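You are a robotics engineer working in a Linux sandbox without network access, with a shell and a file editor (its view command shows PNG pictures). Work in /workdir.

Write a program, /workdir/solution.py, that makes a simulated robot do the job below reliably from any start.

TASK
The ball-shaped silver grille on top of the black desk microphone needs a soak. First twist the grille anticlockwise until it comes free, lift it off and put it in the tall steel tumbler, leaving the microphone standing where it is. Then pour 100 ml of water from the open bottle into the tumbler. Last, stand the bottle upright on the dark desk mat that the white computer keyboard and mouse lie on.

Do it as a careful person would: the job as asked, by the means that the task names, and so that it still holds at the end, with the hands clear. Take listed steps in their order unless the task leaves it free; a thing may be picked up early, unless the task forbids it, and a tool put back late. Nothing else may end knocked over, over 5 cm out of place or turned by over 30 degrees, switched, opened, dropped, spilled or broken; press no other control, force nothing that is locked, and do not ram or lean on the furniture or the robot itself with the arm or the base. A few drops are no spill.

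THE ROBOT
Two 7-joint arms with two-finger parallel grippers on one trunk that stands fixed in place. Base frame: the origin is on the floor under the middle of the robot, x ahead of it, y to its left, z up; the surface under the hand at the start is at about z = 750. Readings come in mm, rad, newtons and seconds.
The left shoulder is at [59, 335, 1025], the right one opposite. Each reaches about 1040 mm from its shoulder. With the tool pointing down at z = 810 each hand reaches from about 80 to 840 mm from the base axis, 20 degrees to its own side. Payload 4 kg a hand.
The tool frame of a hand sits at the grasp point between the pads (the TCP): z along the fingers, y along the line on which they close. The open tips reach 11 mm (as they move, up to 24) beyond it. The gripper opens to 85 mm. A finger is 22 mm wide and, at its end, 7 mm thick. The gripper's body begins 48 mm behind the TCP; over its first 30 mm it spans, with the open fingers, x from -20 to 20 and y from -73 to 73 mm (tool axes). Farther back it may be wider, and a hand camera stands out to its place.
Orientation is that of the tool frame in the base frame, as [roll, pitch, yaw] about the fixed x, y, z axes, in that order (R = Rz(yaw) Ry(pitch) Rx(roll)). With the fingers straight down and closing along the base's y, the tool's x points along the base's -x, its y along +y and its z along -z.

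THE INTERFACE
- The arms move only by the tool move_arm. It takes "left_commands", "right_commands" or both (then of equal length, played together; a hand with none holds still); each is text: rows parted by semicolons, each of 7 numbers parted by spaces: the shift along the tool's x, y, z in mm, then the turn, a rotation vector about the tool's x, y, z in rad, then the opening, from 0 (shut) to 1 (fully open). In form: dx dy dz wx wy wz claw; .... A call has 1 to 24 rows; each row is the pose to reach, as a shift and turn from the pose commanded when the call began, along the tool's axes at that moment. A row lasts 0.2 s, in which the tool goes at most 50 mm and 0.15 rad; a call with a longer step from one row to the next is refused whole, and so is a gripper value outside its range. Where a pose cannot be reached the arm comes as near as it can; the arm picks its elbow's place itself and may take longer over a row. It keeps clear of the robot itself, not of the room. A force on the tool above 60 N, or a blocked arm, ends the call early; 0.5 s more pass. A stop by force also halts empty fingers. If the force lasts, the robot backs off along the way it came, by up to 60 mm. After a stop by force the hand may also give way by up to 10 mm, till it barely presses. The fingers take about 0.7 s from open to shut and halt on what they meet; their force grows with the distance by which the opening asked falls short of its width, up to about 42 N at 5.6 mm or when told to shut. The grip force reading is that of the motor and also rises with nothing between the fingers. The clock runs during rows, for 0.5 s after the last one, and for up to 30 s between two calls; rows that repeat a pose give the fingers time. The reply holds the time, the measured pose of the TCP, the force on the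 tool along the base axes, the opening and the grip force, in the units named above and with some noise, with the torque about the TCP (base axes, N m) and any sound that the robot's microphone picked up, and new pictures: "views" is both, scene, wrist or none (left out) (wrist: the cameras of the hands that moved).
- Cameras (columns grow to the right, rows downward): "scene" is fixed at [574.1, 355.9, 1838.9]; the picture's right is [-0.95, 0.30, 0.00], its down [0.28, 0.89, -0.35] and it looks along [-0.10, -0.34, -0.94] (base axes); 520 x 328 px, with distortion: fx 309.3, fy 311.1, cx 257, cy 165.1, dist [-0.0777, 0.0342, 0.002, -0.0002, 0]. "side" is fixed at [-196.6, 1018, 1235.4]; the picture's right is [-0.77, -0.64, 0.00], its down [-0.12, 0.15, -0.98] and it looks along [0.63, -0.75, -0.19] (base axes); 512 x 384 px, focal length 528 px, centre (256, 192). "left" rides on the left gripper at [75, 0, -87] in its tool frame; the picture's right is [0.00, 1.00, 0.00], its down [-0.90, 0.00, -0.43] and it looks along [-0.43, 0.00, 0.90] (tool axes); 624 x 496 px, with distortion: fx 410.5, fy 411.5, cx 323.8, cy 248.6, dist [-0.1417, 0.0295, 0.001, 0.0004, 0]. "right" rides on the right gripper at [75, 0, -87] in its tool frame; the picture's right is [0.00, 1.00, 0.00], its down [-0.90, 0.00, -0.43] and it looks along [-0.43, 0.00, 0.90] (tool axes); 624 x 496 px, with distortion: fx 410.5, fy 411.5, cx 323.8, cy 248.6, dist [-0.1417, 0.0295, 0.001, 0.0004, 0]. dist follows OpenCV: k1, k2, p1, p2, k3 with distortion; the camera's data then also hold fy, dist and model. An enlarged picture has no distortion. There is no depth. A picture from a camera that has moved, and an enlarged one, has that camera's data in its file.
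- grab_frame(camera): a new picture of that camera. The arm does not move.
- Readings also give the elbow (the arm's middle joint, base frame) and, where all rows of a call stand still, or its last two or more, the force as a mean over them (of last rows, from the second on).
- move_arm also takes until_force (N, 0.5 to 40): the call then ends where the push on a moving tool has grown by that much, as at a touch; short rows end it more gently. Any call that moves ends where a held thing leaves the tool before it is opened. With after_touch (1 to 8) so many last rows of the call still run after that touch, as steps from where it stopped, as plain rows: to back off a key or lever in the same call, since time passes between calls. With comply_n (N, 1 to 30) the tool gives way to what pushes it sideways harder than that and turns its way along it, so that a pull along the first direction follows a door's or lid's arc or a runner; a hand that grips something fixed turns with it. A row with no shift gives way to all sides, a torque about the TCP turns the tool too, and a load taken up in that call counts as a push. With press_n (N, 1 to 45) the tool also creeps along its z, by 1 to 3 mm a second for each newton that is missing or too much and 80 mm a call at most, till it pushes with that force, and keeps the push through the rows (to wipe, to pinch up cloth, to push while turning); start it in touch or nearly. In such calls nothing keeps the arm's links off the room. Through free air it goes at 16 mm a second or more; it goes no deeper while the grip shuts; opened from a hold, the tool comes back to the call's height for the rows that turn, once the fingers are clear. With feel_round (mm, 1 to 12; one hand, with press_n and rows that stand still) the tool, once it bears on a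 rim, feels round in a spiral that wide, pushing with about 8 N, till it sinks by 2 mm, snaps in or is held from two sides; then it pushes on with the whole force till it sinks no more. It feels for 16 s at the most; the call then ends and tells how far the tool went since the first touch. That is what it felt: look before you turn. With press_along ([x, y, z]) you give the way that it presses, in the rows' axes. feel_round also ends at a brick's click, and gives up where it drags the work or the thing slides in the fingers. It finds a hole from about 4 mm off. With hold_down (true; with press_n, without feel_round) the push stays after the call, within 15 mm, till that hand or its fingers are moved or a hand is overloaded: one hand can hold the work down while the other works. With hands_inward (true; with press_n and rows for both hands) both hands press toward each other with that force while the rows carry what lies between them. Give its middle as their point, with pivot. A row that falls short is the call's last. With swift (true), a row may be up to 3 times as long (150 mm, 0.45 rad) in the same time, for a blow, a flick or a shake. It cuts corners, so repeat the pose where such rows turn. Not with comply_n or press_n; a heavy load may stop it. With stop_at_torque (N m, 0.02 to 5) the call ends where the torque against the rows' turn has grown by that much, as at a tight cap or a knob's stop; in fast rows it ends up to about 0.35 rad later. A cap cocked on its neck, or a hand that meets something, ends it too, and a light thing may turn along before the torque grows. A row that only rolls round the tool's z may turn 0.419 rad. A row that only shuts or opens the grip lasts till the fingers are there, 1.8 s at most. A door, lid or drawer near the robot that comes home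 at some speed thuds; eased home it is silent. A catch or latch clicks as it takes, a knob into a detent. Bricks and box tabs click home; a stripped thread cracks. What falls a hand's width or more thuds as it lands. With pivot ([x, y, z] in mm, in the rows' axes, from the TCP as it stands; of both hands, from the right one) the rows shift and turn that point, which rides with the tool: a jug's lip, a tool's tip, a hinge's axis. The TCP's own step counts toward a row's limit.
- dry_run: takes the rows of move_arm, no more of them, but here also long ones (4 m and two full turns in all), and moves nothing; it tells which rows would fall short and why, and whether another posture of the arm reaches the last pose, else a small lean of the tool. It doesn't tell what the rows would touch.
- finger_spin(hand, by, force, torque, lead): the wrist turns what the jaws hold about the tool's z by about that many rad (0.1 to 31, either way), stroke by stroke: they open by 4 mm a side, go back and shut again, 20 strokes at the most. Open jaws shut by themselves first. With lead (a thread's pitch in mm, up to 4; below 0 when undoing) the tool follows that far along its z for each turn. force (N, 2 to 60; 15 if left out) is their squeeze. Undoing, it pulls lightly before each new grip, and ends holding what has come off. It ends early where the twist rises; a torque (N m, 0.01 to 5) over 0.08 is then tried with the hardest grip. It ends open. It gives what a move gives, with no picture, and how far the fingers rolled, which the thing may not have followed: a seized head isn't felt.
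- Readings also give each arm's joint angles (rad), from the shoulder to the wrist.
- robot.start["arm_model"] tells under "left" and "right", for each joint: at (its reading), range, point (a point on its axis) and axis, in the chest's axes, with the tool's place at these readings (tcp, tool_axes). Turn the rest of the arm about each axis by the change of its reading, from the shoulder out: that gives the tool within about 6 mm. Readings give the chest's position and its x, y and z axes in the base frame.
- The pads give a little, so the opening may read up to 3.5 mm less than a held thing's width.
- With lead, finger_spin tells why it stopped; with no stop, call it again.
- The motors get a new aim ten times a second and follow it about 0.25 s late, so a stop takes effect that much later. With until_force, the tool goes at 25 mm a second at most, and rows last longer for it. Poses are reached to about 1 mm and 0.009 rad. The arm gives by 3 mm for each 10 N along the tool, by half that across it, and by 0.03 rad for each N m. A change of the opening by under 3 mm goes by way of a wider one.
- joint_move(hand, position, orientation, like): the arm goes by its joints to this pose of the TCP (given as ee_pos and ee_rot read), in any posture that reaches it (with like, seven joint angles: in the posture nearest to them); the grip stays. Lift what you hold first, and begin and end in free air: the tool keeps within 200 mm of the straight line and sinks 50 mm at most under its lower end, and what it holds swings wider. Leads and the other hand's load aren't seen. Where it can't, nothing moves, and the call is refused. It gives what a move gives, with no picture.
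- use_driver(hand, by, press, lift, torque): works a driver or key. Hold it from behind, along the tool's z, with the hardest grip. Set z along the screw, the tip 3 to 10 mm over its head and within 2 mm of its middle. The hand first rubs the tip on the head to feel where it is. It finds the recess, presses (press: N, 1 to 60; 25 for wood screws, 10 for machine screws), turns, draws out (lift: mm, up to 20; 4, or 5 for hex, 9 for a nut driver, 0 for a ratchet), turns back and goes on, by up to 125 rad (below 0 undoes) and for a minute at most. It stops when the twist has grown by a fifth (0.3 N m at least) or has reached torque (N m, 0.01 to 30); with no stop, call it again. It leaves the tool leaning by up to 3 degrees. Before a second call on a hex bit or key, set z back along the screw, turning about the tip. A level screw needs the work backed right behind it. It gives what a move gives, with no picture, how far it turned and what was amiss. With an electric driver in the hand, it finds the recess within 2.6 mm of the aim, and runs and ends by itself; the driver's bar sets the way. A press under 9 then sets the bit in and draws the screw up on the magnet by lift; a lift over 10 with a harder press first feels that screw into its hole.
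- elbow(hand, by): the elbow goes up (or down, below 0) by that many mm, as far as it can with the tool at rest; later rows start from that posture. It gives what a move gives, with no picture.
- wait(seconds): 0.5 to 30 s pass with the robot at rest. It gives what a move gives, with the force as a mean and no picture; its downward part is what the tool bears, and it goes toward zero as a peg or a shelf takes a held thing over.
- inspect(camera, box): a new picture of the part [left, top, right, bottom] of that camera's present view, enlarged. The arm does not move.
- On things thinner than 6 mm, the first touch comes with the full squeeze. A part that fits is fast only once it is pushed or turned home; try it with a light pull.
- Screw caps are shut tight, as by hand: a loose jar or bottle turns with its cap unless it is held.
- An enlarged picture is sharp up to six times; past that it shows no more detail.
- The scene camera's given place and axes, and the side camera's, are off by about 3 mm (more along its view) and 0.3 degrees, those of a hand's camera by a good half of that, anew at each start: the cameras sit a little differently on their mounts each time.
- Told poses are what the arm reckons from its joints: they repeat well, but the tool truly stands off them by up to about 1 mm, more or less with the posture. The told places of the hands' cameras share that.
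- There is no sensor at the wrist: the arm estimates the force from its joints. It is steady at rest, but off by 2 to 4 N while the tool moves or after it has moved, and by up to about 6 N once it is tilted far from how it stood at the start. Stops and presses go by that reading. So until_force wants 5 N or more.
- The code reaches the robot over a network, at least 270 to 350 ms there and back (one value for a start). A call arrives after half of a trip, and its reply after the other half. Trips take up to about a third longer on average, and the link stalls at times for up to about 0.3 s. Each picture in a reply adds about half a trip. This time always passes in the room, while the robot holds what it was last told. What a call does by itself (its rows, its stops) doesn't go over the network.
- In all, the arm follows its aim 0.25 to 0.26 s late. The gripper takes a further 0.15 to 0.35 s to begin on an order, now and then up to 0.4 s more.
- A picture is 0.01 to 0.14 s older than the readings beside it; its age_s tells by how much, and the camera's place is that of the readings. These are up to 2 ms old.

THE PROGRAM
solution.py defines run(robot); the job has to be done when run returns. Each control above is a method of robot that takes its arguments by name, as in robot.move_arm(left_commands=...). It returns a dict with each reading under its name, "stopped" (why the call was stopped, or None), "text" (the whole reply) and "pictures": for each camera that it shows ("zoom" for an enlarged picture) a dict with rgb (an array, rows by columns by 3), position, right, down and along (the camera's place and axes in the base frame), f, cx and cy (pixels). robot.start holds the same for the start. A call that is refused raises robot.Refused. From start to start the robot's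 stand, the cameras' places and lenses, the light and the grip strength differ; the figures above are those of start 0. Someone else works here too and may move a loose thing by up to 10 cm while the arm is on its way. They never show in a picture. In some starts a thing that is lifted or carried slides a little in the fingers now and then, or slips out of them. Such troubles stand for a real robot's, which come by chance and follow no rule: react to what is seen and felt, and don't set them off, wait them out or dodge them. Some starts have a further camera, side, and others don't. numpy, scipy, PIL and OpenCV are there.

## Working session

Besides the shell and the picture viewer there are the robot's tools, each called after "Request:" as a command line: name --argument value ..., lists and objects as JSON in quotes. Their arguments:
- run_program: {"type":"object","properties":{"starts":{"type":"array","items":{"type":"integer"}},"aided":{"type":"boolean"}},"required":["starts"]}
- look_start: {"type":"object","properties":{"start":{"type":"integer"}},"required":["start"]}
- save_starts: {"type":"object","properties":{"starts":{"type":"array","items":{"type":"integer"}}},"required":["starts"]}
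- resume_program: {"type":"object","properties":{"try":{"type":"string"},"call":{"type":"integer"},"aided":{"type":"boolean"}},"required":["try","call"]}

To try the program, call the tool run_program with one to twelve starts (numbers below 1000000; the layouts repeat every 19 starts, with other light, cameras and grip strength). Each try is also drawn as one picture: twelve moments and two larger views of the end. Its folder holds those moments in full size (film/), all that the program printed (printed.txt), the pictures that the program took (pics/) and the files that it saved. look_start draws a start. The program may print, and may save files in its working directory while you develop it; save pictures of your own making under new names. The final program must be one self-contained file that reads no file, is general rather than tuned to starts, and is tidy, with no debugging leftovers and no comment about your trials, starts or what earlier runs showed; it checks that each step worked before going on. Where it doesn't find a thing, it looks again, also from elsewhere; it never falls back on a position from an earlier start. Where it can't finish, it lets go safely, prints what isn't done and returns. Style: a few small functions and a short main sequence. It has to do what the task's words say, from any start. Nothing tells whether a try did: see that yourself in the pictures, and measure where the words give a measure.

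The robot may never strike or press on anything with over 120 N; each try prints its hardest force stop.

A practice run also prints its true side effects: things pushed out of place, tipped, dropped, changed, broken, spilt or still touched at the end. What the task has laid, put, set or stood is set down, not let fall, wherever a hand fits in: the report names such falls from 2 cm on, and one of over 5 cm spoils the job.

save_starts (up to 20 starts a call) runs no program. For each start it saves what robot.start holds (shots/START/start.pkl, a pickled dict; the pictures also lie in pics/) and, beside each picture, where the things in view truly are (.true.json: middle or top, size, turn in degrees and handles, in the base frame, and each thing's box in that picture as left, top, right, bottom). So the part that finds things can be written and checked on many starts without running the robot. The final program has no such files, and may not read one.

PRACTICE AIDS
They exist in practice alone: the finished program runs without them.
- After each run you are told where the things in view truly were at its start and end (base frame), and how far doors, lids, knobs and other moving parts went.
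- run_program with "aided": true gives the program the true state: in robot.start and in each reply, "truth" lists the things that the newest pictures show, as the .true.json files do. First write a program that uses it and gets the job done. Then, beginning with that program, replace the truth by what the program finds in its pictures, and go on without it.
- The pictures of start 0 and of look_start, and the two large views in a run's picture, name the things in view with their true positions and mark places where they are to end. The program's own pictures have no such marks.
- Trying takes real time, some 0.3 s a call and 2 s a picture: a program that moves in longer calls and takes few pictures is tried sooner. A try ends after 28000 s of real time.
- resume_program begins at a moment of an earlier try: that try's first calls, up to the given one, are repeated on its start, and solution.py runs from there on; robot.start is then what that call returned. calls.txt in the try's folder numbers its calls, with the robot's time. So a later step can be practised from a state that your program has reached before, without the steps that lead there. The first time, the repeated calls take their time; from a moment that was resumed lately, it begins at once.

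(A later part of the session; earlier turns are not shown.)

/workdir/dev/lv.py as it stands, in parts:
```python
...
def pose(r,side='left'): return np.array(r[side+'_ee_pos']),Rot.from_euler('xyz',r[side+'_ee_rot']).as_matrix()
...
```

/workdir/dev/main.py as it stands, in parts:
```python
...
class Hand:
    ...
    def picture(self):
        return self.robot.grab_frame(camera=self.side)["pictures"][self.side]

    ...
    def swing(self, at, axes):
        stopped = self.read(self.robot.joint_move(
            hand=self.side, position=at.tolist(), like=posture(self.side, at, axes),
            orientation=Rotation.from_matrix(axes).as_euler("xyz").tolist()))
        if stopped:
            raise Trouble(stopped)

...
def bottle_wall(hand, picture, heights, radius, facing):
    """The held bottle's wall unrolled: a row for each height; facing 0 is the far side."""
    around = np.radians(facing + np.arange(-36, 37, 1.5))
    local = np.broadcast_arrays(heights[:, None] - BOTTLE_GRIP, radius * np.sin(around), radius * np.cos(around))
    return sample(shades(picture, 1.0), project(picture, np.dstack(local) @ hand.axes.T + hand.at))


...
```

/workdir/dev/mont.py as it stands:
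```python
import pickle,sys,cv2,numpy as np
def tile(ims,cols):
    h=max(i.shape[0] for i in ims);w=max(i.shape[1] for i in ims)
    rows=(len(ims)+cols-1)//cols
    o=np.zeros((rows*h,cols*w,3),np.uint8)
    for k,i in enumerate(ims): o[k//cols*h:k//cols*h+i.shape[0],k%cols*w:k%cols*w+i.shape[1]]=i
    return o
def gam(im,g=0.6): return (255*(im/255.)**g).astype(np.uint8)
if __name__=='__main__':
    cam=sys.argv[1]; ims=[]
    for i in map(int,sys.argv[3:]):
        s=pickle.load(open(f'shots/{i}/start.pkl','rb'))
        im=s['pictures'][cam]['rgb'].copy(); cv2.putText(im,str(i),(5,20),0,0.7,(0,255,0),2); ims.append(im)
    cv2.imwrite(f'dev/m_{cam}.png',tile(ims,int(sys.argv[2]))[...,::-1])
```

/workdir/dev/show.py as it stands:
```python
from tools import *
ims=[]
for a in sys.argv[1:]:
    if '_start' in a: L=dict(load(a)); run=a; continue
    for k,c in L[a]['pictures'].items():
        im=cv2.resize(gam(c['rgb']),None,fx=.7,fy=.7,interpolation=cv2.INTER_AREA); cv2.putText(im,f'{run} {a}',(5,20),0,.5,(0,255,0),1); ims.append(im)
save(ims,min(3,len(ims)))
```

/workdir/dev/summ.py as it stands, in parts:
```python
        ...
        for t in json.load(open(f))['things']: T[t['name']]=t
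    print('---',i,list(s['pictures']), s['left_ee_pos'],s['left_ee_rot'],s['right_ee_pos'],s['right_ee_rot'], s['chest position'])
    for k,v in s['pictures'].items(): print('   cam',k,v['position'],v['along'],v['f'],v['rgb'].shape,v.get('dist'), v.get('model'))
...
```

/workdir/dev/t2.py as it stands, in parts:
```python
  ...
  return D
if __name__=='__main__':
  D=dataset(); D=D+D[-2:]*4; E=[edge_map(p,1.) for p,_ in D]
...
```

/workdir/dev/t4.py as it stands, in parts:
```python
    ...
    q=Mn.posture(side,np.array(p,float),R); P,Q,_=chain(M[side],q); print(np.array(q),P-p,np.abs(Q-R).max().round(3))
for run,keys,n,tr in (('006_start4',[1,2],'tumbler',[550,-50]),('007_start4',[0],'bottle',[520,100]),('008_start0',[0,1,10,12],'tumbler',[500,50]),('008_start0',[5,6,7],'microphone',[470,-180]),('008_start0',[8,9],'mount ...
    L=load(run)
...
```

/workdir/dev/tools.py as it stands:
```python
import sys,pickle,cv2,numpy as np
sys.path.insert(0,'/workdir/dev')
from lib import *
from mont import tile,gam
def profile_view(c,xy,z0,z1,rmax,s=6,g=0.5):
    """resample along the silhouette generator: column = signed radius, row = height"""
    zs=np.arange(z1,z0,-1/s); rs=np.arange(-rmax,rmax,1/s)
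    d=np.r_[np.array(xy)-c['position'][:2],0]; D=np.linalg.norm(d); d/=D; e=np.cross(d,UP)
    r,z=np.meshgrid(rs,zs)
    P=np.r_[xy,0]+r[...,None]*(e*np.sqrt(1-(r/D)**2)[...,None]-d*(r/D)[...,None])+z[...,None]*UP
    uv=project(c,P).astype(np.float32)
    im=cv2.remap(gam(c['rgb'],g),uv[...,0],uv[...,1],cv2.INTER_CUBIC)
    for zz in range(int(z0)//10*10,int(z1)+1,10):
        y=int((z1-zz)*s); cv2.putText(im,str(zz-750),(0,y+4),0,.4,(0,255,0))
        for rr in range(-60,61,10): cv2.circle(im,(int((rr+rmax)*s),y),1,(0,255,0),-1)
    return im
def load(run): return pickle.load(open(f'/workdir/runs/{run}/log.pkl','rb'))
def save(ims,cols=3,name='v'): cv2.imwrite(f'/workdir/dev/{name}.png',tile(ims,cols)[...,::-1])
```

```bash
cd /workdir; tail -22 runs/009_start3/trace.txt | cut -c1-330; echo; sed -n '45,200p' runs/009_start5/trace.txt | grep -v 'TRUE microphone gr' | cut -c1-200 | head -110
```

```text
27 pic right
      TRUE microphone grille [480.0, 8.0, 1007.0] 17
     best_fit ['rim'] 0.54 [502.  55. 750.]
28 90 move_a r [480.8  54.2 975. ] F [ 1. -0.  2.] o 47.9 42.9 q [ 1.2  0.8  1.   1.1 -0.7  1.5 -0.3] 
      TRUE microphone grille [480.0, 54.0, 973.0] 17
29 pic right
      TRUE microphone grille [480.0, 53.0, 973.0] 17
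     best_fit ['rim'] 0.51 [504.   51.5 750. ]
30 91 move_a r [503.5  51.3 955.1] F [-0.  0.  0.] o 47.9 43.5 q [ 1.1  0.9  1.   1.1 -0.7  1.5 -0.3] 
      TRUE microphone grille [503.0, 51.0, 953.0] 17
31 93 move_a r [504.1  51.  933.3] F [ 1. -1.  2.] o 47.9 42.3 q [ 1.1  0.9  1.   1.1 -0.7  1.5 -0.3] 
      TRUE microphone grille [504.0, 50.0, 932.0] 18
32 94 move_a r [504.5  51.3 933. ] F [ 1. -1.  0.] o 61.5 0.1 q [ 1.1  0.9  1.   1.1 -0.7  1.5 -0.3] heard: thud
      TRUE steel tumbler [500.0, 51.0, 830.0] 0
      TRUE microphone grille [493.0, 55.0, 782.0] 47
33 96 move_a l [ 469.6 -178.2  849.7] F [-4. -3.  4.] o 85.2 0.1 q [ 1.3  1.2  0.2  2.  -0.7 -1.5 -0.1] 
34 98 move_a l [ 383.  -128.6  849.8] F [-3. -2.  5.] o 85.2 0.0 q [ 1.4  1.3 -0.   2.2 -0.9 -1.8 -0.2] 
35 99 move_a l [ 383.2 -128.7  865.1] F [-3. -2.  5.] o 85.2 0.1 q [ 1.4  1.2 -0.   2.2 -0.9 -1.8 -0.2] 
36 100 move_a r [504.5  51.2 933. ] F [2. 1. 0.] o 85.2 0.1 q [ 1.1  0.9  1.   1.1 -0.7  1.5 -0.3] 
37 102 move_a r [ 503.9   51.  1034. ] F [ 2. -0.  1.] o 85.2 0.1 q [ 1.1  0.8  1.   0.9 -0.7  1.7 -0.3] 
38 103 move_a l [ 382.8 -128.3  865.2] F [-3. -2.  4.] o 85.2 0.1 q [ 1.4  1.2 -0.   2.2 -0.9 -1.8 -0.2] 
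39 105 move_a l [296.6 -77.4 866.6] F [-4. -3.  4.] o 85.2 0.0 q [ 1.6  1.3 -0.1  2.4 -1.2 -1.8 -0.4] 

25 83 move_a r [ 519.  -231.1 1010.1] F [-0. -1. -2.] o 50.7 34.1 q [ 0.8  0.5  1.   1.5 -0.4  1.4  1. ] 
26 86 move_a r [ 528.9  -38.6 1010.8] F [-1. -2. -3.] o 50.7 33.8 q [ 1.   0.8  1.1  1.1 -0.7  1.6 -0.1] 
27 pic right
     best_fit ['rim'] 0.51 [547.2  -3.2 750. ]
28 87 move_a r [525.5  -4.  975. ] F [-1. -2. -2.] o 50.7 33.5 q [ 1.1  0.8  1.1  1.1 -0.7  1.5 -0.1] 
29 pic right
     best_fit ['rim'] 0.52 [548.2  -3.5 750. ]
30 89 move_a r [548.3  -3.  955.4] F [-0. -2. -1.] o 50.7 33.8 q [ 1.   0.9  1.   1.1 -0.7  1.5 -0.1] 
31 91 move_a r [547.5  -3.9 932.3] F [ 1. -2. -0.] o 50.7 33.8 q [ 1.   0.9  1.   1.1 -0.7  1.4 -0.2] 
32 92 move_a r [547.9  -3.9 933. ] F [ 1. -2. -1.] o 61.2 0.0 q [ 1.   0.9  1.   1.1 -0.7  1.4 -0.2] heard: thud
33 94 move_a l [ 517.5 -231.1  850.6] F [-1.  1. -2.] o 85.1 0.1 q [ 1.   1.2  0.   1.8 -0.2 -1.5 -0. ] 
34 96 move_a l [ 446.1 -160.   850.9] F [ 0.  1. -1.] o 85.1 0.1 q [ 1.   1.3 -0.   2.1 -0.2 -1.8 -0. ] 
35 99 move_a l [ 446.9 -158.8 1099.6] F [-0.  2. -2.] o 85.1 0.1 q [ 0.7  0.4 -0.4  2.1 -0.5 -0.7  0.4] 
36 108 joint_ l [ 519.8  298.4 1100.3] F [-0.  1. -0.] o 85.1 0.0 q [-0.5  0.6  0.   1.4  2.1 -1.8 -0.9] 
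37 111 move_a r [ 547.9   -2.6 1098.9] F [-0. -2. -2.] o 61.2 0.1 q [ 0.9  0.8  1.   0.6 -0.7  1.9 -0.3] 
38 113 move_a r [ 488.6   -3.7 1030.3] F [-2. -1. -1.] o 85.1 0.0 q [ 1.3  0.6  1.1  1.3 -0.5  1.3 -0.3] 
39 pic right
     glare -0.02295351
     best_fit ['grille'] 0.93 [546.5  -6.5 754. ]
40 117 move_a r [ 485.5 -140.1 1100.9] F [ 0. -0. -3.] o 85.1 0.0 q [ 0.5  0.1  0.8  2.  -1.2  1.2  2. ] 
41 pic left
42 pic right
     best_fit ['bottle'] 0.81 [520.  148.5 750. ]
43 120 joint_ l [ 508.5  278.2 1100.4] F [-1.  2. -1.] o 85.1 0.1 q [-0.5  0.6 -0.   1.6  2.  -1.7 -0.8] 
44 pic left
     best_fit ['bottle'] 0.72 [519.8 148.5 750. ]
45 123 move_a l [509.9 252.8 879.2] F [-1.  2. -1.] o 85.1 0.1 q [-0.5  1.2 -0.1  1.7  2.  -1.6 -0.3] 
46 pic left
     best_fit ['bottle'] 0.74 [519.  149.5 750. ]
47 125 move_a l [513.  210.8 874.7] F [-1.  3. -1.] o 85.1 0.0 q [-0.5  1.2 -0.1  1.7  2.  -1.6 -0.3] 
48 pic left
     best_fit ['bottle'] 0.78 [519. 149. 750.]
49 127 move_a l [518.9 149.5 855.3] F [-0.  3. -1.] o 85.1 0.1 q [-0.4  1.2 -0.2  1.7  1.9 -1.5 -0.2] 
50 128 move_a l [519.1 148.9 855.5] F [-1.  3. -1.] o 85.1 0.1 q [-0.4  1.2 -0.2  1.7  1.9 -1.5 -0.2] 
51 130 move_a l [519.5 149.4 855.4] F [-0.  2. -1.] o 60.0 33.8 q [-0.4  1.2 -0.2  1.7  1.9 -1.5 -0.2] 
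      TRUE water bottle [520.0, 150.0, 857.0] 0
52 pic left
     label_top 113.25
53 132 move_a l [520.  149.1 881.1] F [-1.  1. -6.] o 60.0 33.7 q [-0.4  1.2 -0.2  1.8  1.9 -1.5 -0.2] 
      TRUE water bottle [521.0, 149.0, 882.0] 0
54 pic right
     best_fit ['tumbler'] 0.72 [549.5  -4.5 750. ]
55 138 move_a l [668.8  10.8 880.5] F [-1.  2. -4.] o 60.0 33.6 q [-0.1  1.3 -0.3  1.3  1.6 -1.3 -0.5] 
      TRUE water bottle [670.0, 11.0, 882.0] 0
56 140 wait l [668.8  11.2 880.3] F [-1.  2. -5.] o 60.0 33.6 q [-0.1  1.3 -0.3  1.3  1.6 -1.3 -0.5] 
      TRUE water bottle [670.0, 12.0, 882.0] 0
57 pic left
     label_top 113.75
     water_level 138.0 in [114.5 155.5]
58 pic right
     best_fit ['tumbler'] 0.71 [549.2  -4.5 750. ]
     tilt_keeping 331 80.99
59 145 move_a l [661.5  10.5 905.3] F [ 0.  2. -6.] o 60.0 33.9 q [-0.1  1.2 -0.3  1.4  1.6 -1.3  0.7] 
      TRUE water bottle [661.0, 11.0, 905.0] 70
60 149 move_a l [664.5  10.1 926.2] F [ 0.  1. -4.] o 60.0 33.4 q [-0.1  1.2 -0.3  1.4  1.6 -1.3  0.8] 
      TRUE water bottle [664.0, 10.0, 926.0] 81
61 150 move_a l [664.6  10.6 925.7] F [-0.  1. -5.] o 60.0 33.8 q [-0.1  1.2 -0.3  1.4  1.7 -1.3  0.8] 
      TRUE water bottle [664.0, 11.0, 925.0] 81
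62 155 wait l [664.7  10.6 925.6] F [-1.  2. -5.] o 60.0 34.1 q [-0.1  1.2 -0.3  1.4  1.7 -1.3  0.8] 
63 159 move_a l [669.6  11.7 881. ] F [-1.  1. -4.] o 60.0 33.8 q [-0.1  1.3 -0.3  1.3  1.6 -1.3 -0.5] 
      TRUE water bottle [670.0, 12.0, 882.0] 1
64 pic right
     best_fit ['tumbler'] 0.71 [549.2  -4.5 750. ]
65 161 move_a l [668.7  10.9 881.6] F [-1.  2. -5.] o 60.0 33.2 q [-0.1  1.3 -0.3  1.3  1.6 -1.3 -0.5] 
      TRUE water bottle [669.0, 11.0, 883.0] 0
66 163 wait l [668.9  11.5 881. ] F [-1.  1. -4.] o 60.0 33.4 q [-0.1  1.3 -0.3  1.3  1.6 -1.3 -0.5] 
      TRUE water bottle [670.0, 12.0, 882.0] 0
67 pic left
     label_top 113.25
     water_level 119.35869660912546 in [103.9 125.9]
     tilt_keeping 347 80.18
68 pic right
     best_fit ['tumbler'] 0.71 [549.5  -4.5 750. ]
     tilt_keeping 301 82.39
69 168 move_a l [661.5   9.9 905.2] F [-0.  2. -5.] o 60.0 34.3 q [-0.1  1.2 -0.3  1.4  1.6 -1.3  0.7] 
      TRUE water bottle [661.0, 10.0, 905.0] 70
70 172 move_a l [664.6  10.6 930. ] F [-0.  2. -5.] o 60.0 34.0 q [-0.1  1.2 -0.3  1.4  1.6 -1.3  0.9] 
      TRUE water bottle [664.0, 11.0, 930.0] 83
71 173 move_a l [665.4  10.6 930. ] F [-1.  2. -4.] o 60.0 33.7 q [-0.1  1.2 -0.3  1.4  1.6 -1.3  0.9] 
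      TRUE water bottle [665.0, 11.0, 930.0] 83
72 178 wait l [665.2  10.6 929.8] F [-0.  2. -4.] o 60.0 34.2 q [-0.1  1.2 -0.3  1.4  1.6 -1.3  0.9] 
      TRUE water bottle [664.0, 11.0, 929.0] 83
73 183 move_a l [669.8  11.6 881.6] F [ 1.  1. -3.] o 59.7 31.8 q [-0.1  1.3 -0.3  1.3  1.6 -1.3 -0.6] 
      TRUE water bottle [670.0, 12.0, 883.0] 0
74 pic right
      TRUE water bottle [671.0, 12.0, 883.0] 1
     best_fit ['tumbler'] 0.69 [549.5  -4.2 750. ]
75 185 move_a l [669.3  11.9 880.5] F [-0.  1. -4.] o 59.7 32.0 q [-0.1  1.3 -0.3  1.3  1.6 -1.3 -0.5] 
      TRUE water bottle [670.0, 12.0, 882.0] 0
76 187 wait l [669.2  11.7 880.6] F [-1.  1. -4.] o 59.7 31.8 q [-0.1  1.3 -0.3  1.3  1.6 -1.3 -0.5] 
77 pic left
     label_top 113.5
     water_level 113.9767094416078 in [ 94. 116.]
     tilt_keeping 331 81.01
78 pic right
     best_fit ['tumbler'] 0.69 [549.5  -4.2 750. ]
     tilt_keeping 301 82.39
79 192 move_a l [661.8  10.6 905.6] F [-0.  2. -4.] o 59.7 32.1 q [-0.1  1.2 -0.3  1.4  1.6 -1.3  0.7] 
      TRUE water bottle [661.0, 11.0, 906.0] 70
80 196 move_a l [664.5  10.8 932.3] F [ 0.  1. -5.] o 59.7 32.3 q [-0.1  1.2 -0.3  1.4  1.6 -1.3  0.9] 
      TRUE water bottle [664.0, 11.0, 932.0] 85
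81 197 move_a l [665.7  11.  931.7] F [-2.  1. -4.] o 59.7 31.6 q [-0.1  1.2 -0.3  1.4  1.6 -1.3  0.9] 
      TRUE water bottle [665.0, 11.0, 931.0] 84
82 201 wait l [665.6  10.9 932. ] F [-2.  2. -4.] o 59.7 31.7 q [-0.1  1.2 -0.3  1.4  1.6 -1.3  0.9] 
83 206 move_a l [669.6  11.2 881.5] F [ 0.  2. -3.] o 59.7 32.2 q [-0.1  1.3 -0.3  1.3  1.6 -1.3 -0.5] 
      TRUE water bottle [670.0, 11.0, 882.0] 0
84 pic right
     best_fit ['tumbler'] 0.69 [549.2  -4.2 750. ]
85 208 move_a l [669.3  11.4 880.4] F [-0.  0. -4.] o 59.7 31.5 q [-0.1  1.3 -0.3  1.3  1.6 -1.3 -0.5] 
      TRUE water bottle [670.0, 12.0, 882.0] 0
```

View /workdir/runs/009_start5/film.png

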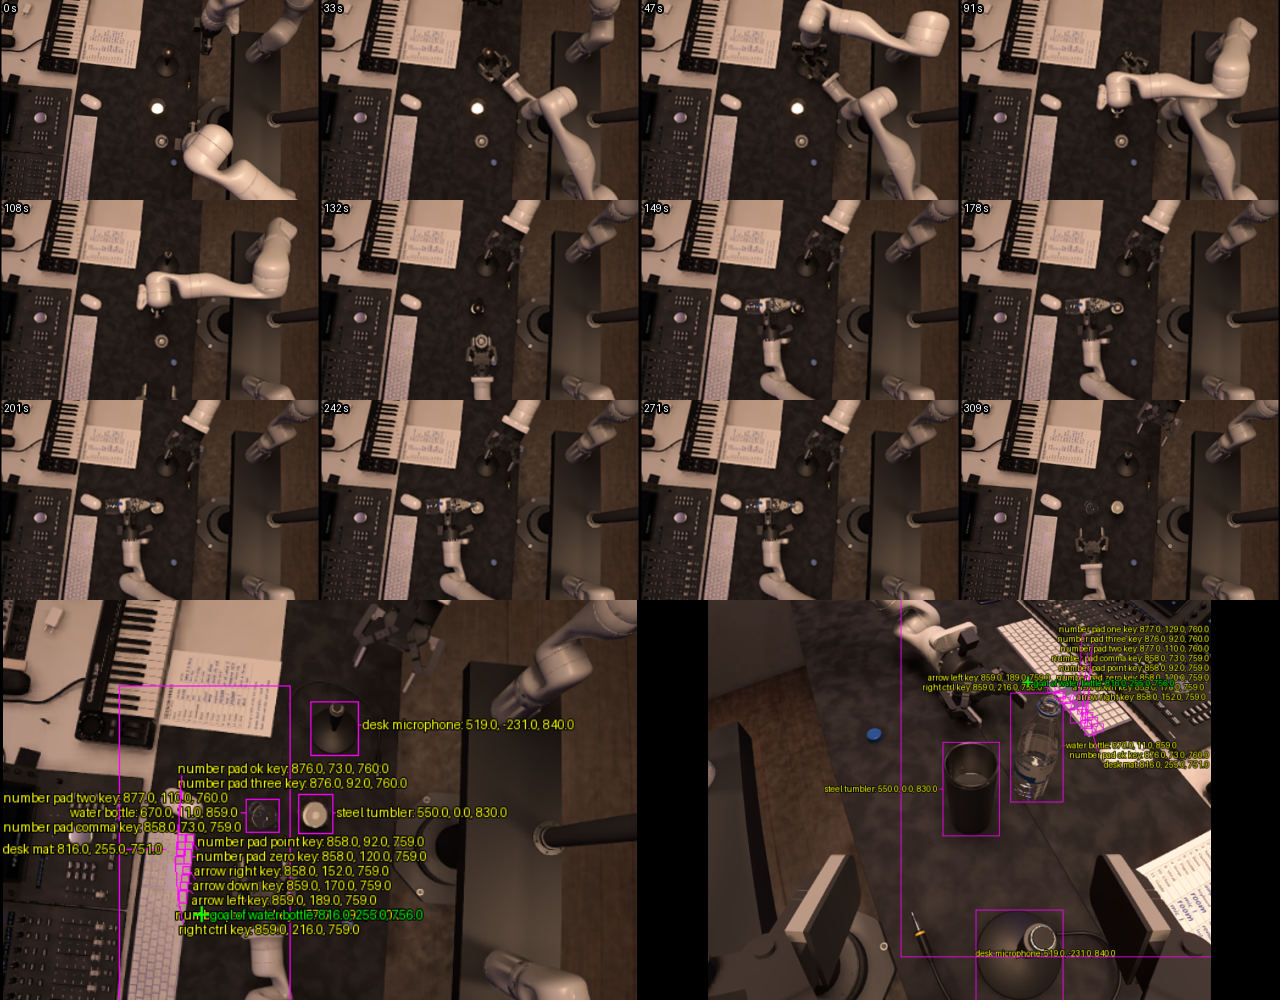

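```bash
cd /workdir/dev; for s in 5 7 8; do grep -E "water_level|label_top" ../runs/009_start$s/trace.txt | awk '{printf "%s %.1f; ", substr($1,1,1), $2}'; echo; done; cat > g1.py <<'E'
from tools import *
run=sys.argv[1]; L=dict(load(run)); ims=[]
for k in sys.argv[2:]:
    c=L[k]['pictures']['left']; im=gam(c['rgb'])[0:400,130:520].copy(); cv2.putText(im,k,(5,20),0,.6,(0,255,0),1); ims.append(im)
save(ims,4)
E
python g1.py 009_start5 57 67 77 87 97 107 117 52
```

```text
l 113.2; l 113.8; w 138.0; l 113.2; w 119.4; l 113.5; w 114.0; l 113.2; w 113.5; l 113.0; w 112.7; l 109.8; w 111.2; l 109.5; w 111.2; 
l 112.2; l 112.8; w 140.2; l 113.0; w 128.6; l 112.8; w 113.1; l 110.8; w 114.2; l 110.0; w 112.7; l 109.8; w 112.5; l 111.0; w 113.2; 
l 113.8; l 113.5; w 139.2; l 113.5; w 125.6; l 113.0; w 115.0; l 113.0; w 114.2; l 112.5; w 114.0; l 113.0; w 114.2; l 113.2; w 114.2; 
```

View /workdir/dev/v.png

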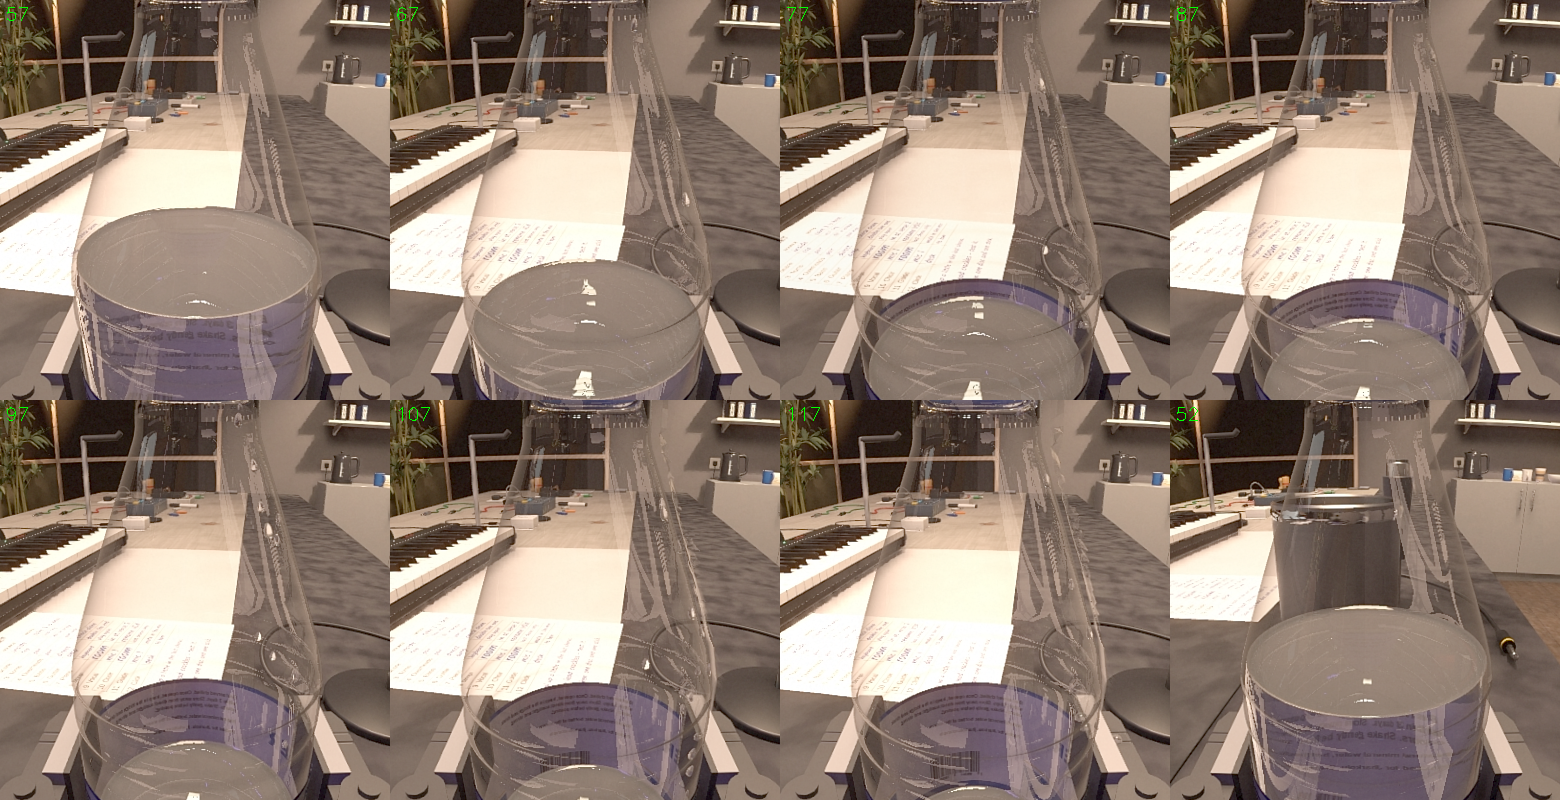

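```bash
cd /workdir; sed -n '1,52p' runs/009_start3/trace.txt | cut -c1-260; for s in 5 6 7 8 9; do grep -E "^(23|24|25|26|28) " runs/009_start$s/trace.txt | awk '{for(i=1;i<=NF;i++) if($i=="o") printf "%s/%s ", $(i+1), $(i+2)}'; grep 'TRUE microphone gr' runs/009_start$s/trace.txt | awk '{printf "%s ", $NF}'; echo; done
```

```text
1 pic left
      TRUE desk microphone [470.0, -180.0, 840.0] 0
      TRUE water bottle [470.0, 200.0, 856.0] 0
      TRUE steel tumbler [500.0, 50.0, 830.0] 0
      TRUE microphone grille [470.0, -180.0, 939.0] 0
      TRUE lid [400.0, 300.0, 756.0] 0
2 pic right
3 pic left
     best_fit ['microphone'] 0.72 [ 468.2 -179.8  750. ]
     best_fit ['tumbler'] 0.84 [498.8  48.2 750. ]
     best_fit ['bottle'] 0.71 [469.8 198.2 750. ]
4 17 joint_ r [ 508.1 -309.5 1099.7] F [ 1. -1.  1.] o 85.2 0.0 q [ 0.1  0.3  0.   1.3 -0.   1.5 -1.6] 
5 pic left
6 pic right
     best_fit ['microphone'] 0.74 [ 469.5 -179.2  750. ]
7 27 joint_ l [ 356.6 -114.4 1100.3] F [-1. -2.  4.] o 85.2 0.1 q [ 1.4  0.3 -0.1  2.2 -1.2 -1.   0.6] 
8 pic left
     best_fit ['microphone'] 0.69 [ 469.5 -177.8  750. ]
9 30 move_a l [ 378.2 -125.9  874.6] F [-4. -2.  7.] o 85.2 0.1 q [ 1.4  1.2  0.   2.2 -0.9 -1.6 -0.2] 
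10 pic left
     best_fit ['microphone'] 0.79 [ 471.5 -179.   750. ]
11 32 move_a l [ 418.1 -148.   869.6] F [-4. -2.  4.] o 85.2 0.1 q [ 1.4  1.2  0.1  2.1 -0.8 -1.6 -0.2] 
12 pic left
     best_fit ['microphone'] 0.71 [ 470.2 -178.5  750. ]
13 34 move_a l [ 470.2 -178.8  850.7] F [-4. -2.  6.] o 85.2 0.0 q [ 1.3  1.2  0.2  2.  -0.7 -1.5 -0.1] 
14 35 move_a l [ 470.  -178.4  849.8] F [-5. -2.  6.] o 85.2 0.1 q [ 1.3  1.2  0.2  2.  -0.7 -1.5 -0.1] 
15 37 move_a l [ 469.5 -178.9  849.6] F [-4. -3.  6.] o 27.2 43.1 q [ 1.3  1.2  0.2  2.  -0.7 -1.5 -0.1] 
      TRUE desk microphone [471.0, -179.0, 840.0] 0
      TRUE microphone grille [471.0, -179.0, 939.0] 0
16 39 move_a r [ 469.7 -179.2 1030.1] F [ 2. -1.  1.] o 85.2 0.1 q [ 0.3  0.3 -0.   1.5  0.   1.3 -1.9] 
17 pic right
     best_fit ['mounted grille'] 0.60 [ 472.5 -179.   750. ]
18 43 move_a r [ 471.2 -178.8 1030.4] F [ 1.  1. -0.] o 85.2 0.1 q [-0.4  0.8 -1.5  1.5  0.8  1.6  0.5] 
19 pic right
     best_fit ['mounted grille'] 0.68 [ 468.5 -176.8  750. ]
20 47 move_a r [ 470.7 -178.4 1030.1] F [ 0. -0.  2.] o 85.2 0.2 q [ 1.   0.4  1.   1.5 -0.4  1.4 -1.6] 
21 49 move_a r [ 469.8 -178.9  941.8] F [ 1. -1.  1.] o 85.2 0.0 q [ 1.   0.5  0.9  1.7 -0.5  1.1 -1.5] 
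22 50 move_a r [ 470.3 -178.5  942.3] F [1. 0. 0.] o 85.2 0.1 q [ 1.   0.5  0.9  1.7 -0.5  1.1 -1.5] 
23 80 finger r [ 470.6 -178.8  950. ] F [2. 1. 2.] o 50.3 44.0 q [-0.3  0.6 -1.   1.7  0.6  1.2  3. ] fingers rolled: -8.552 | strokes: 3 | stopped: it has come off its thread and is still held
      TRUE microphone grille [471.0, -179.0, 947.0] 0
24 82 move_a r [ 470.7 -179.  1010. ] F [ 2. -0.  1.] o 50.3 44.1 q [-0.4  0.6 -1.3  1.5  0.6  1.4  2.9] 
      TRUE microphone grille [471.0, -179.0, 1007.0] 0
25 85 move_a r [ 470.3 -178.3 1010.3] F [ 1. -0. -0.] o 50.3 42.5 q [ 1.   0.4  0.9  1.6 -0.4  1.3  0.9] 
      TRUE microphone grille [470.0, -179.0, 1008.0] 6
26 88 move_a r [ 479.9    8.5 1008.8] F [ 1. -1.  0.] o 47.9 43.4 q [ 1.2  0.7  1.1  1.2 -0.6  1.5 -0.2] 
      TRUE microphone grille [480.0, 8.0, 1007.0] 18
27 pic right
      TRUE microphone grille [480.0, 8.0, 1007.0] 17
     best_fit ['rim'] 0.54 [502.  55. 750.]
28 90 move_a r [480.8  54.2 975. ] F [ 1. -0.  2.] o 47.9 42.9 q [ 1.2  0.8  1.   1.1 -0.7  1.5 -0.3] 
      TRUE microphone grille [480.0, 54.0, 973.0] 17
29 pic right
50.7/33.7 50.7/34.2 50.7/34.1 50.7/33.8 50.7/33.5 0 0 0 0 0 0 1 0 0 0 0 0 
50.3/32.5 50.3/32.2 49.1/28.6 48.8/27.3 48.8/27.3 0 3 3 13 15 15 15 15 15 15 72 
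50.3/31.6 50.3/31.8 49.2/28.8 49.2/29.0 49.2/28.6 0 2 2 12 11 11 11 11 11 11 121 121 121 
50.9/21.4 50.9/21.3 50.9/21.5 50.9/22.1 50.9/21.9 0 0 0 1 1 1 0 0 0 0 69 70 68 69 68 
50.6/30.1 49.9/28.6 49.3/26.7 49.3/26.7 49.3/27.6 0 1 5 10 10 10 10 10 121 121 
```

```bash
cd /workdir/dev; cat > g2.py <<'E'
from tools import *
import main as Mn, types
def H(pose): return types.SimpleNamespace(at=np.array(pose['left_ee_pos'],float),axes=Rot.from_euler('xyz',pose['left_ee_rot']).as_matrix())
def Hc(c):
    R=np.column_stack([c['right'],c['down'],c['along']]); 
    return R
def hand_from(c,ref):
    Rc,pc,h=ref; R=Hc(c)@Rc.T@h.axes; return types.SimpleNamespace(axes=R,at=c['position']-R@h.axes.T@(pc-h.at))
def data():
    out=[]
    for s in (5,7,8):
        L=dict(load(f'009_start{s}'))
        for k in '52 57 67 77 87 97'.split(): out.append((f'{s}/{k}',H(L[k]['pose']),L[k]['pictures']['left']))
    ref=(Hc(out[0][2]),out[0][2]['position'],out[0][1])
    for k,r in load('007_start4'):
        if 'left' in r['pictures'] and k[0] in 'au': c=r['pictures']['left']; out.append(('4/'+k,hand_from(c,ref),c))
    return out
def curve(hand,picture,low,high,T=0.12):
    heights=np.arange(low,high,0.25)
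    wall=lambda dz: Mn.bottle_wall(hand,picture,heights+dz,Mn.BORE,0)
    inner=np.array([wall(dz) for dz in (-0.7,-1.5,-3,-5,-8,-12,-16,-20,-25)]); colour=np.median(inner,0)
    d=lambda a: np.minimum(np.linalg.norm(a-colour,axis=-1),T).mean((0,2))/T
    return heights,d(np.array([wall(dz) for dz in (0.7,1.5,3)]))-d(inner[:3])-d(inner)
if __name__=='__main__':
    ims=[]
    for tag,h,c in data():
        hs,sc=curve(h,c,75,160); i=sc.argmax(); o=np.where(abs(hs-hs[i])>4,sc,-9); print(tag,hs[i],round(sc[i],2),'2nd',hs[o.argmax()],round(o.max(),2))
        w=np.exp(Mn.bottle_wall(h,c,hs,Mn.BORE,0))-12; im=cv2.resize(gam(np.clip(w,0,255)),(98,len(hs))); im[i,:20]=(255,0,0); im=im[::-1].copy(); cv2.putText(im,tag,(2,12),0,.4,(0,255,0)); ims.append(im)
    save(ims,13)
E
python g2.py
```

```text
5/52 135.5 0.52 2nd 88.0 -0.0
5/57 136.25 0.36 2nd 154.75 0.28
5/67 117.25 0.39 2nd 154.25 0.29
5/77 155.0 0.25 2nd 103.75 0.13
5/87 155.0 0.26 2nd 133.75 -0.02
5/97 154.5 0.26 2nd 84.0 0.09
7/52 137.25 0.53 2nd 88.25 -0.01
7/57 138.25 0.31 2nd 155.75 0.22
7/67 127.5 0.35 2nd 155.0 0.17
7/77 154.75 0.25 2nd 110.75 0.13
7/87 154.5 0.26 2nd 100.75 0.05
7/97 154.75 0.24 2nd 134.0 0.07
8/52 137.25 0.52 2nd 75.5 0.07
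8/57 137.25 0.28 2nd 154.75 0.2
8/67 123.75 0.43 2nd 154.75 0.27
8/77 154.25 0.26 2nd 104.25 0.01
8/87 153.75 0.26 2nd 91.0 0.03
8/97 154.0 0.25 2nd 80.25 0.06
4/up 127.25 0.33 2nd 120.0 -0.18
4/a0 127.75 0.33 2nd 106.5 -0.14
4/a76 127.75 0.32 2nd 107.25 -0.13
4/a79 118.75 0.29 2nd 90.0 -0.17
4/a81 105.25 0.26 2nd 92.25 -0.23
4/a83 90.5 0.08 2nd 80.0 -0.15
4/a85 103.0 -0.08 2nd 76.75 -0.12
```

View /workdir/dev/v.png

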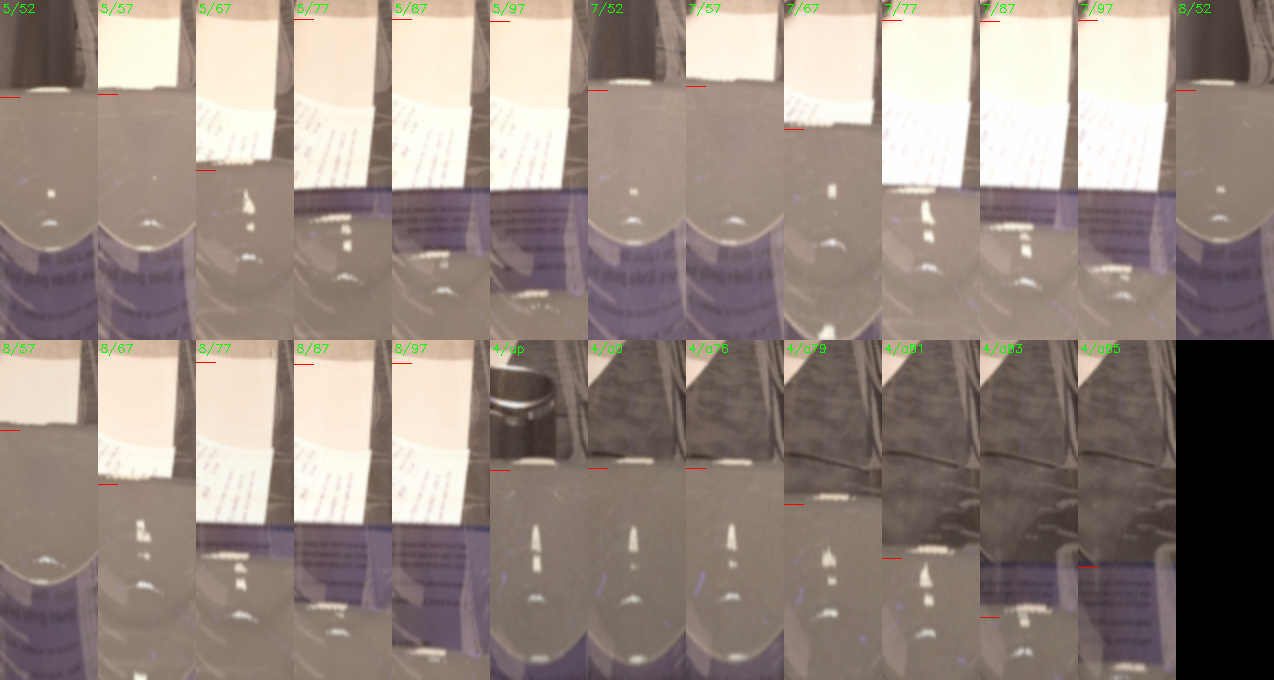

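```bash
cd /workdir/dev; python show.py 009_start3 27 009_start6 27 009_start7 27 009_start9 27 009_start5 27 009_start8 27; sed -n '22,27p' ../runs/009_start3/calls.txt | cut -c1-400; grep -A8 '^23 ' ../runs/009_start6/trace.txt | cut -c1-200;  grep -A8 '^23 ' ../runs/009_start8/trace.txt | cut -c1-200
```

```text
22 49.9 s move_arm
23 79.9 s finger_spin
24 82.0 s move_arm
25 85.0 s move_arm
26 87.6 s move_arm
27 88.0 s grab_frame
23 82 finger r [ 469.2 -180.8  951. ] F [1. 0. 0.] o 50.3 32.5 q [-0.3  0.6 -1.   1.7  0.6  1.2  3. ] fingers rolled: -8.552 | strokes: 3 | stopped: it has come off its thread and is still held
      TRUE desk microphone [469.0, -180.0, 840.0] 0
      TRUE microphone grille [470.0, -181.0, 947.0] 3
24 83 move_a r [ 469.2 -181.1 1009.8] F [ 2. -0.  0.] o 50.3 32.2 q [-0.4  0.6 -1.3  1.6  0.6  1.4  2.9] 
      TRUE microphone grille [470.0, -181.0, 1006.0] 3
25 86 move_a r [ 468.9 -180.4 1010.4] F [ 1. -0. -0.] o 49.1 28.6 q [ 1.   0.4  0.9  1.6 -0.4  1.3  0.9] 
      TRUE microphone grille [468.0, -182.0, 1007.0] 13
26 89 move_a r [ 478.     7.6 1008.9] F [-0. -1.  0.] o 48.8 27.3 q [ 1.2  0.7  1.1  1.2 -0.6  1.5 -0.2] 
      TRUE microphone grille [478.0, 8.0, 1006.0] 15
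23 81 finger r [ 520.9 -229.2  951. ] F [-1.  0.  0.] o 50.9 21.4 q [-0.4  0.8 -1.2  1.5  0.7  1.3  3. ] fingers rolled: -8.552 | strokes: 3 | stopped: it has come off its thread and is still held
      TRUE microphone grille [521.0, -229.0, 946.0] 1
24 82 move_a r [ 520.4 -230.  1010.2] F [-3.  1. -1.] o 50.9 21.3 q [-0.5  0.8 -1.3  1.4  0.8  1.5  3. ] 
      TRUE microphone grille [520.0, -230.0, 1005.0] 1
25 86 move_a r [ 520.6 -228.7 1009.6] F [-2.  1.  1.] o 50.9 21.5 q [ 0.7  0.5  0.7  1.5 -0.3  1.3  0.9] 
      TRUE microphone grille [520.0, -228.0, 1005.0] 1
26 88 move_a r [ 529.5  -42.8 1010.9] F [-0. -0. -0.] o 50.9 22.1 q [ 0.9  0.7  0.8  1.1 -0.5  1.5 -0.2] 
      TRUE microphone grille [529.0, -43.0, 1006.0] 0
27 pic right
```

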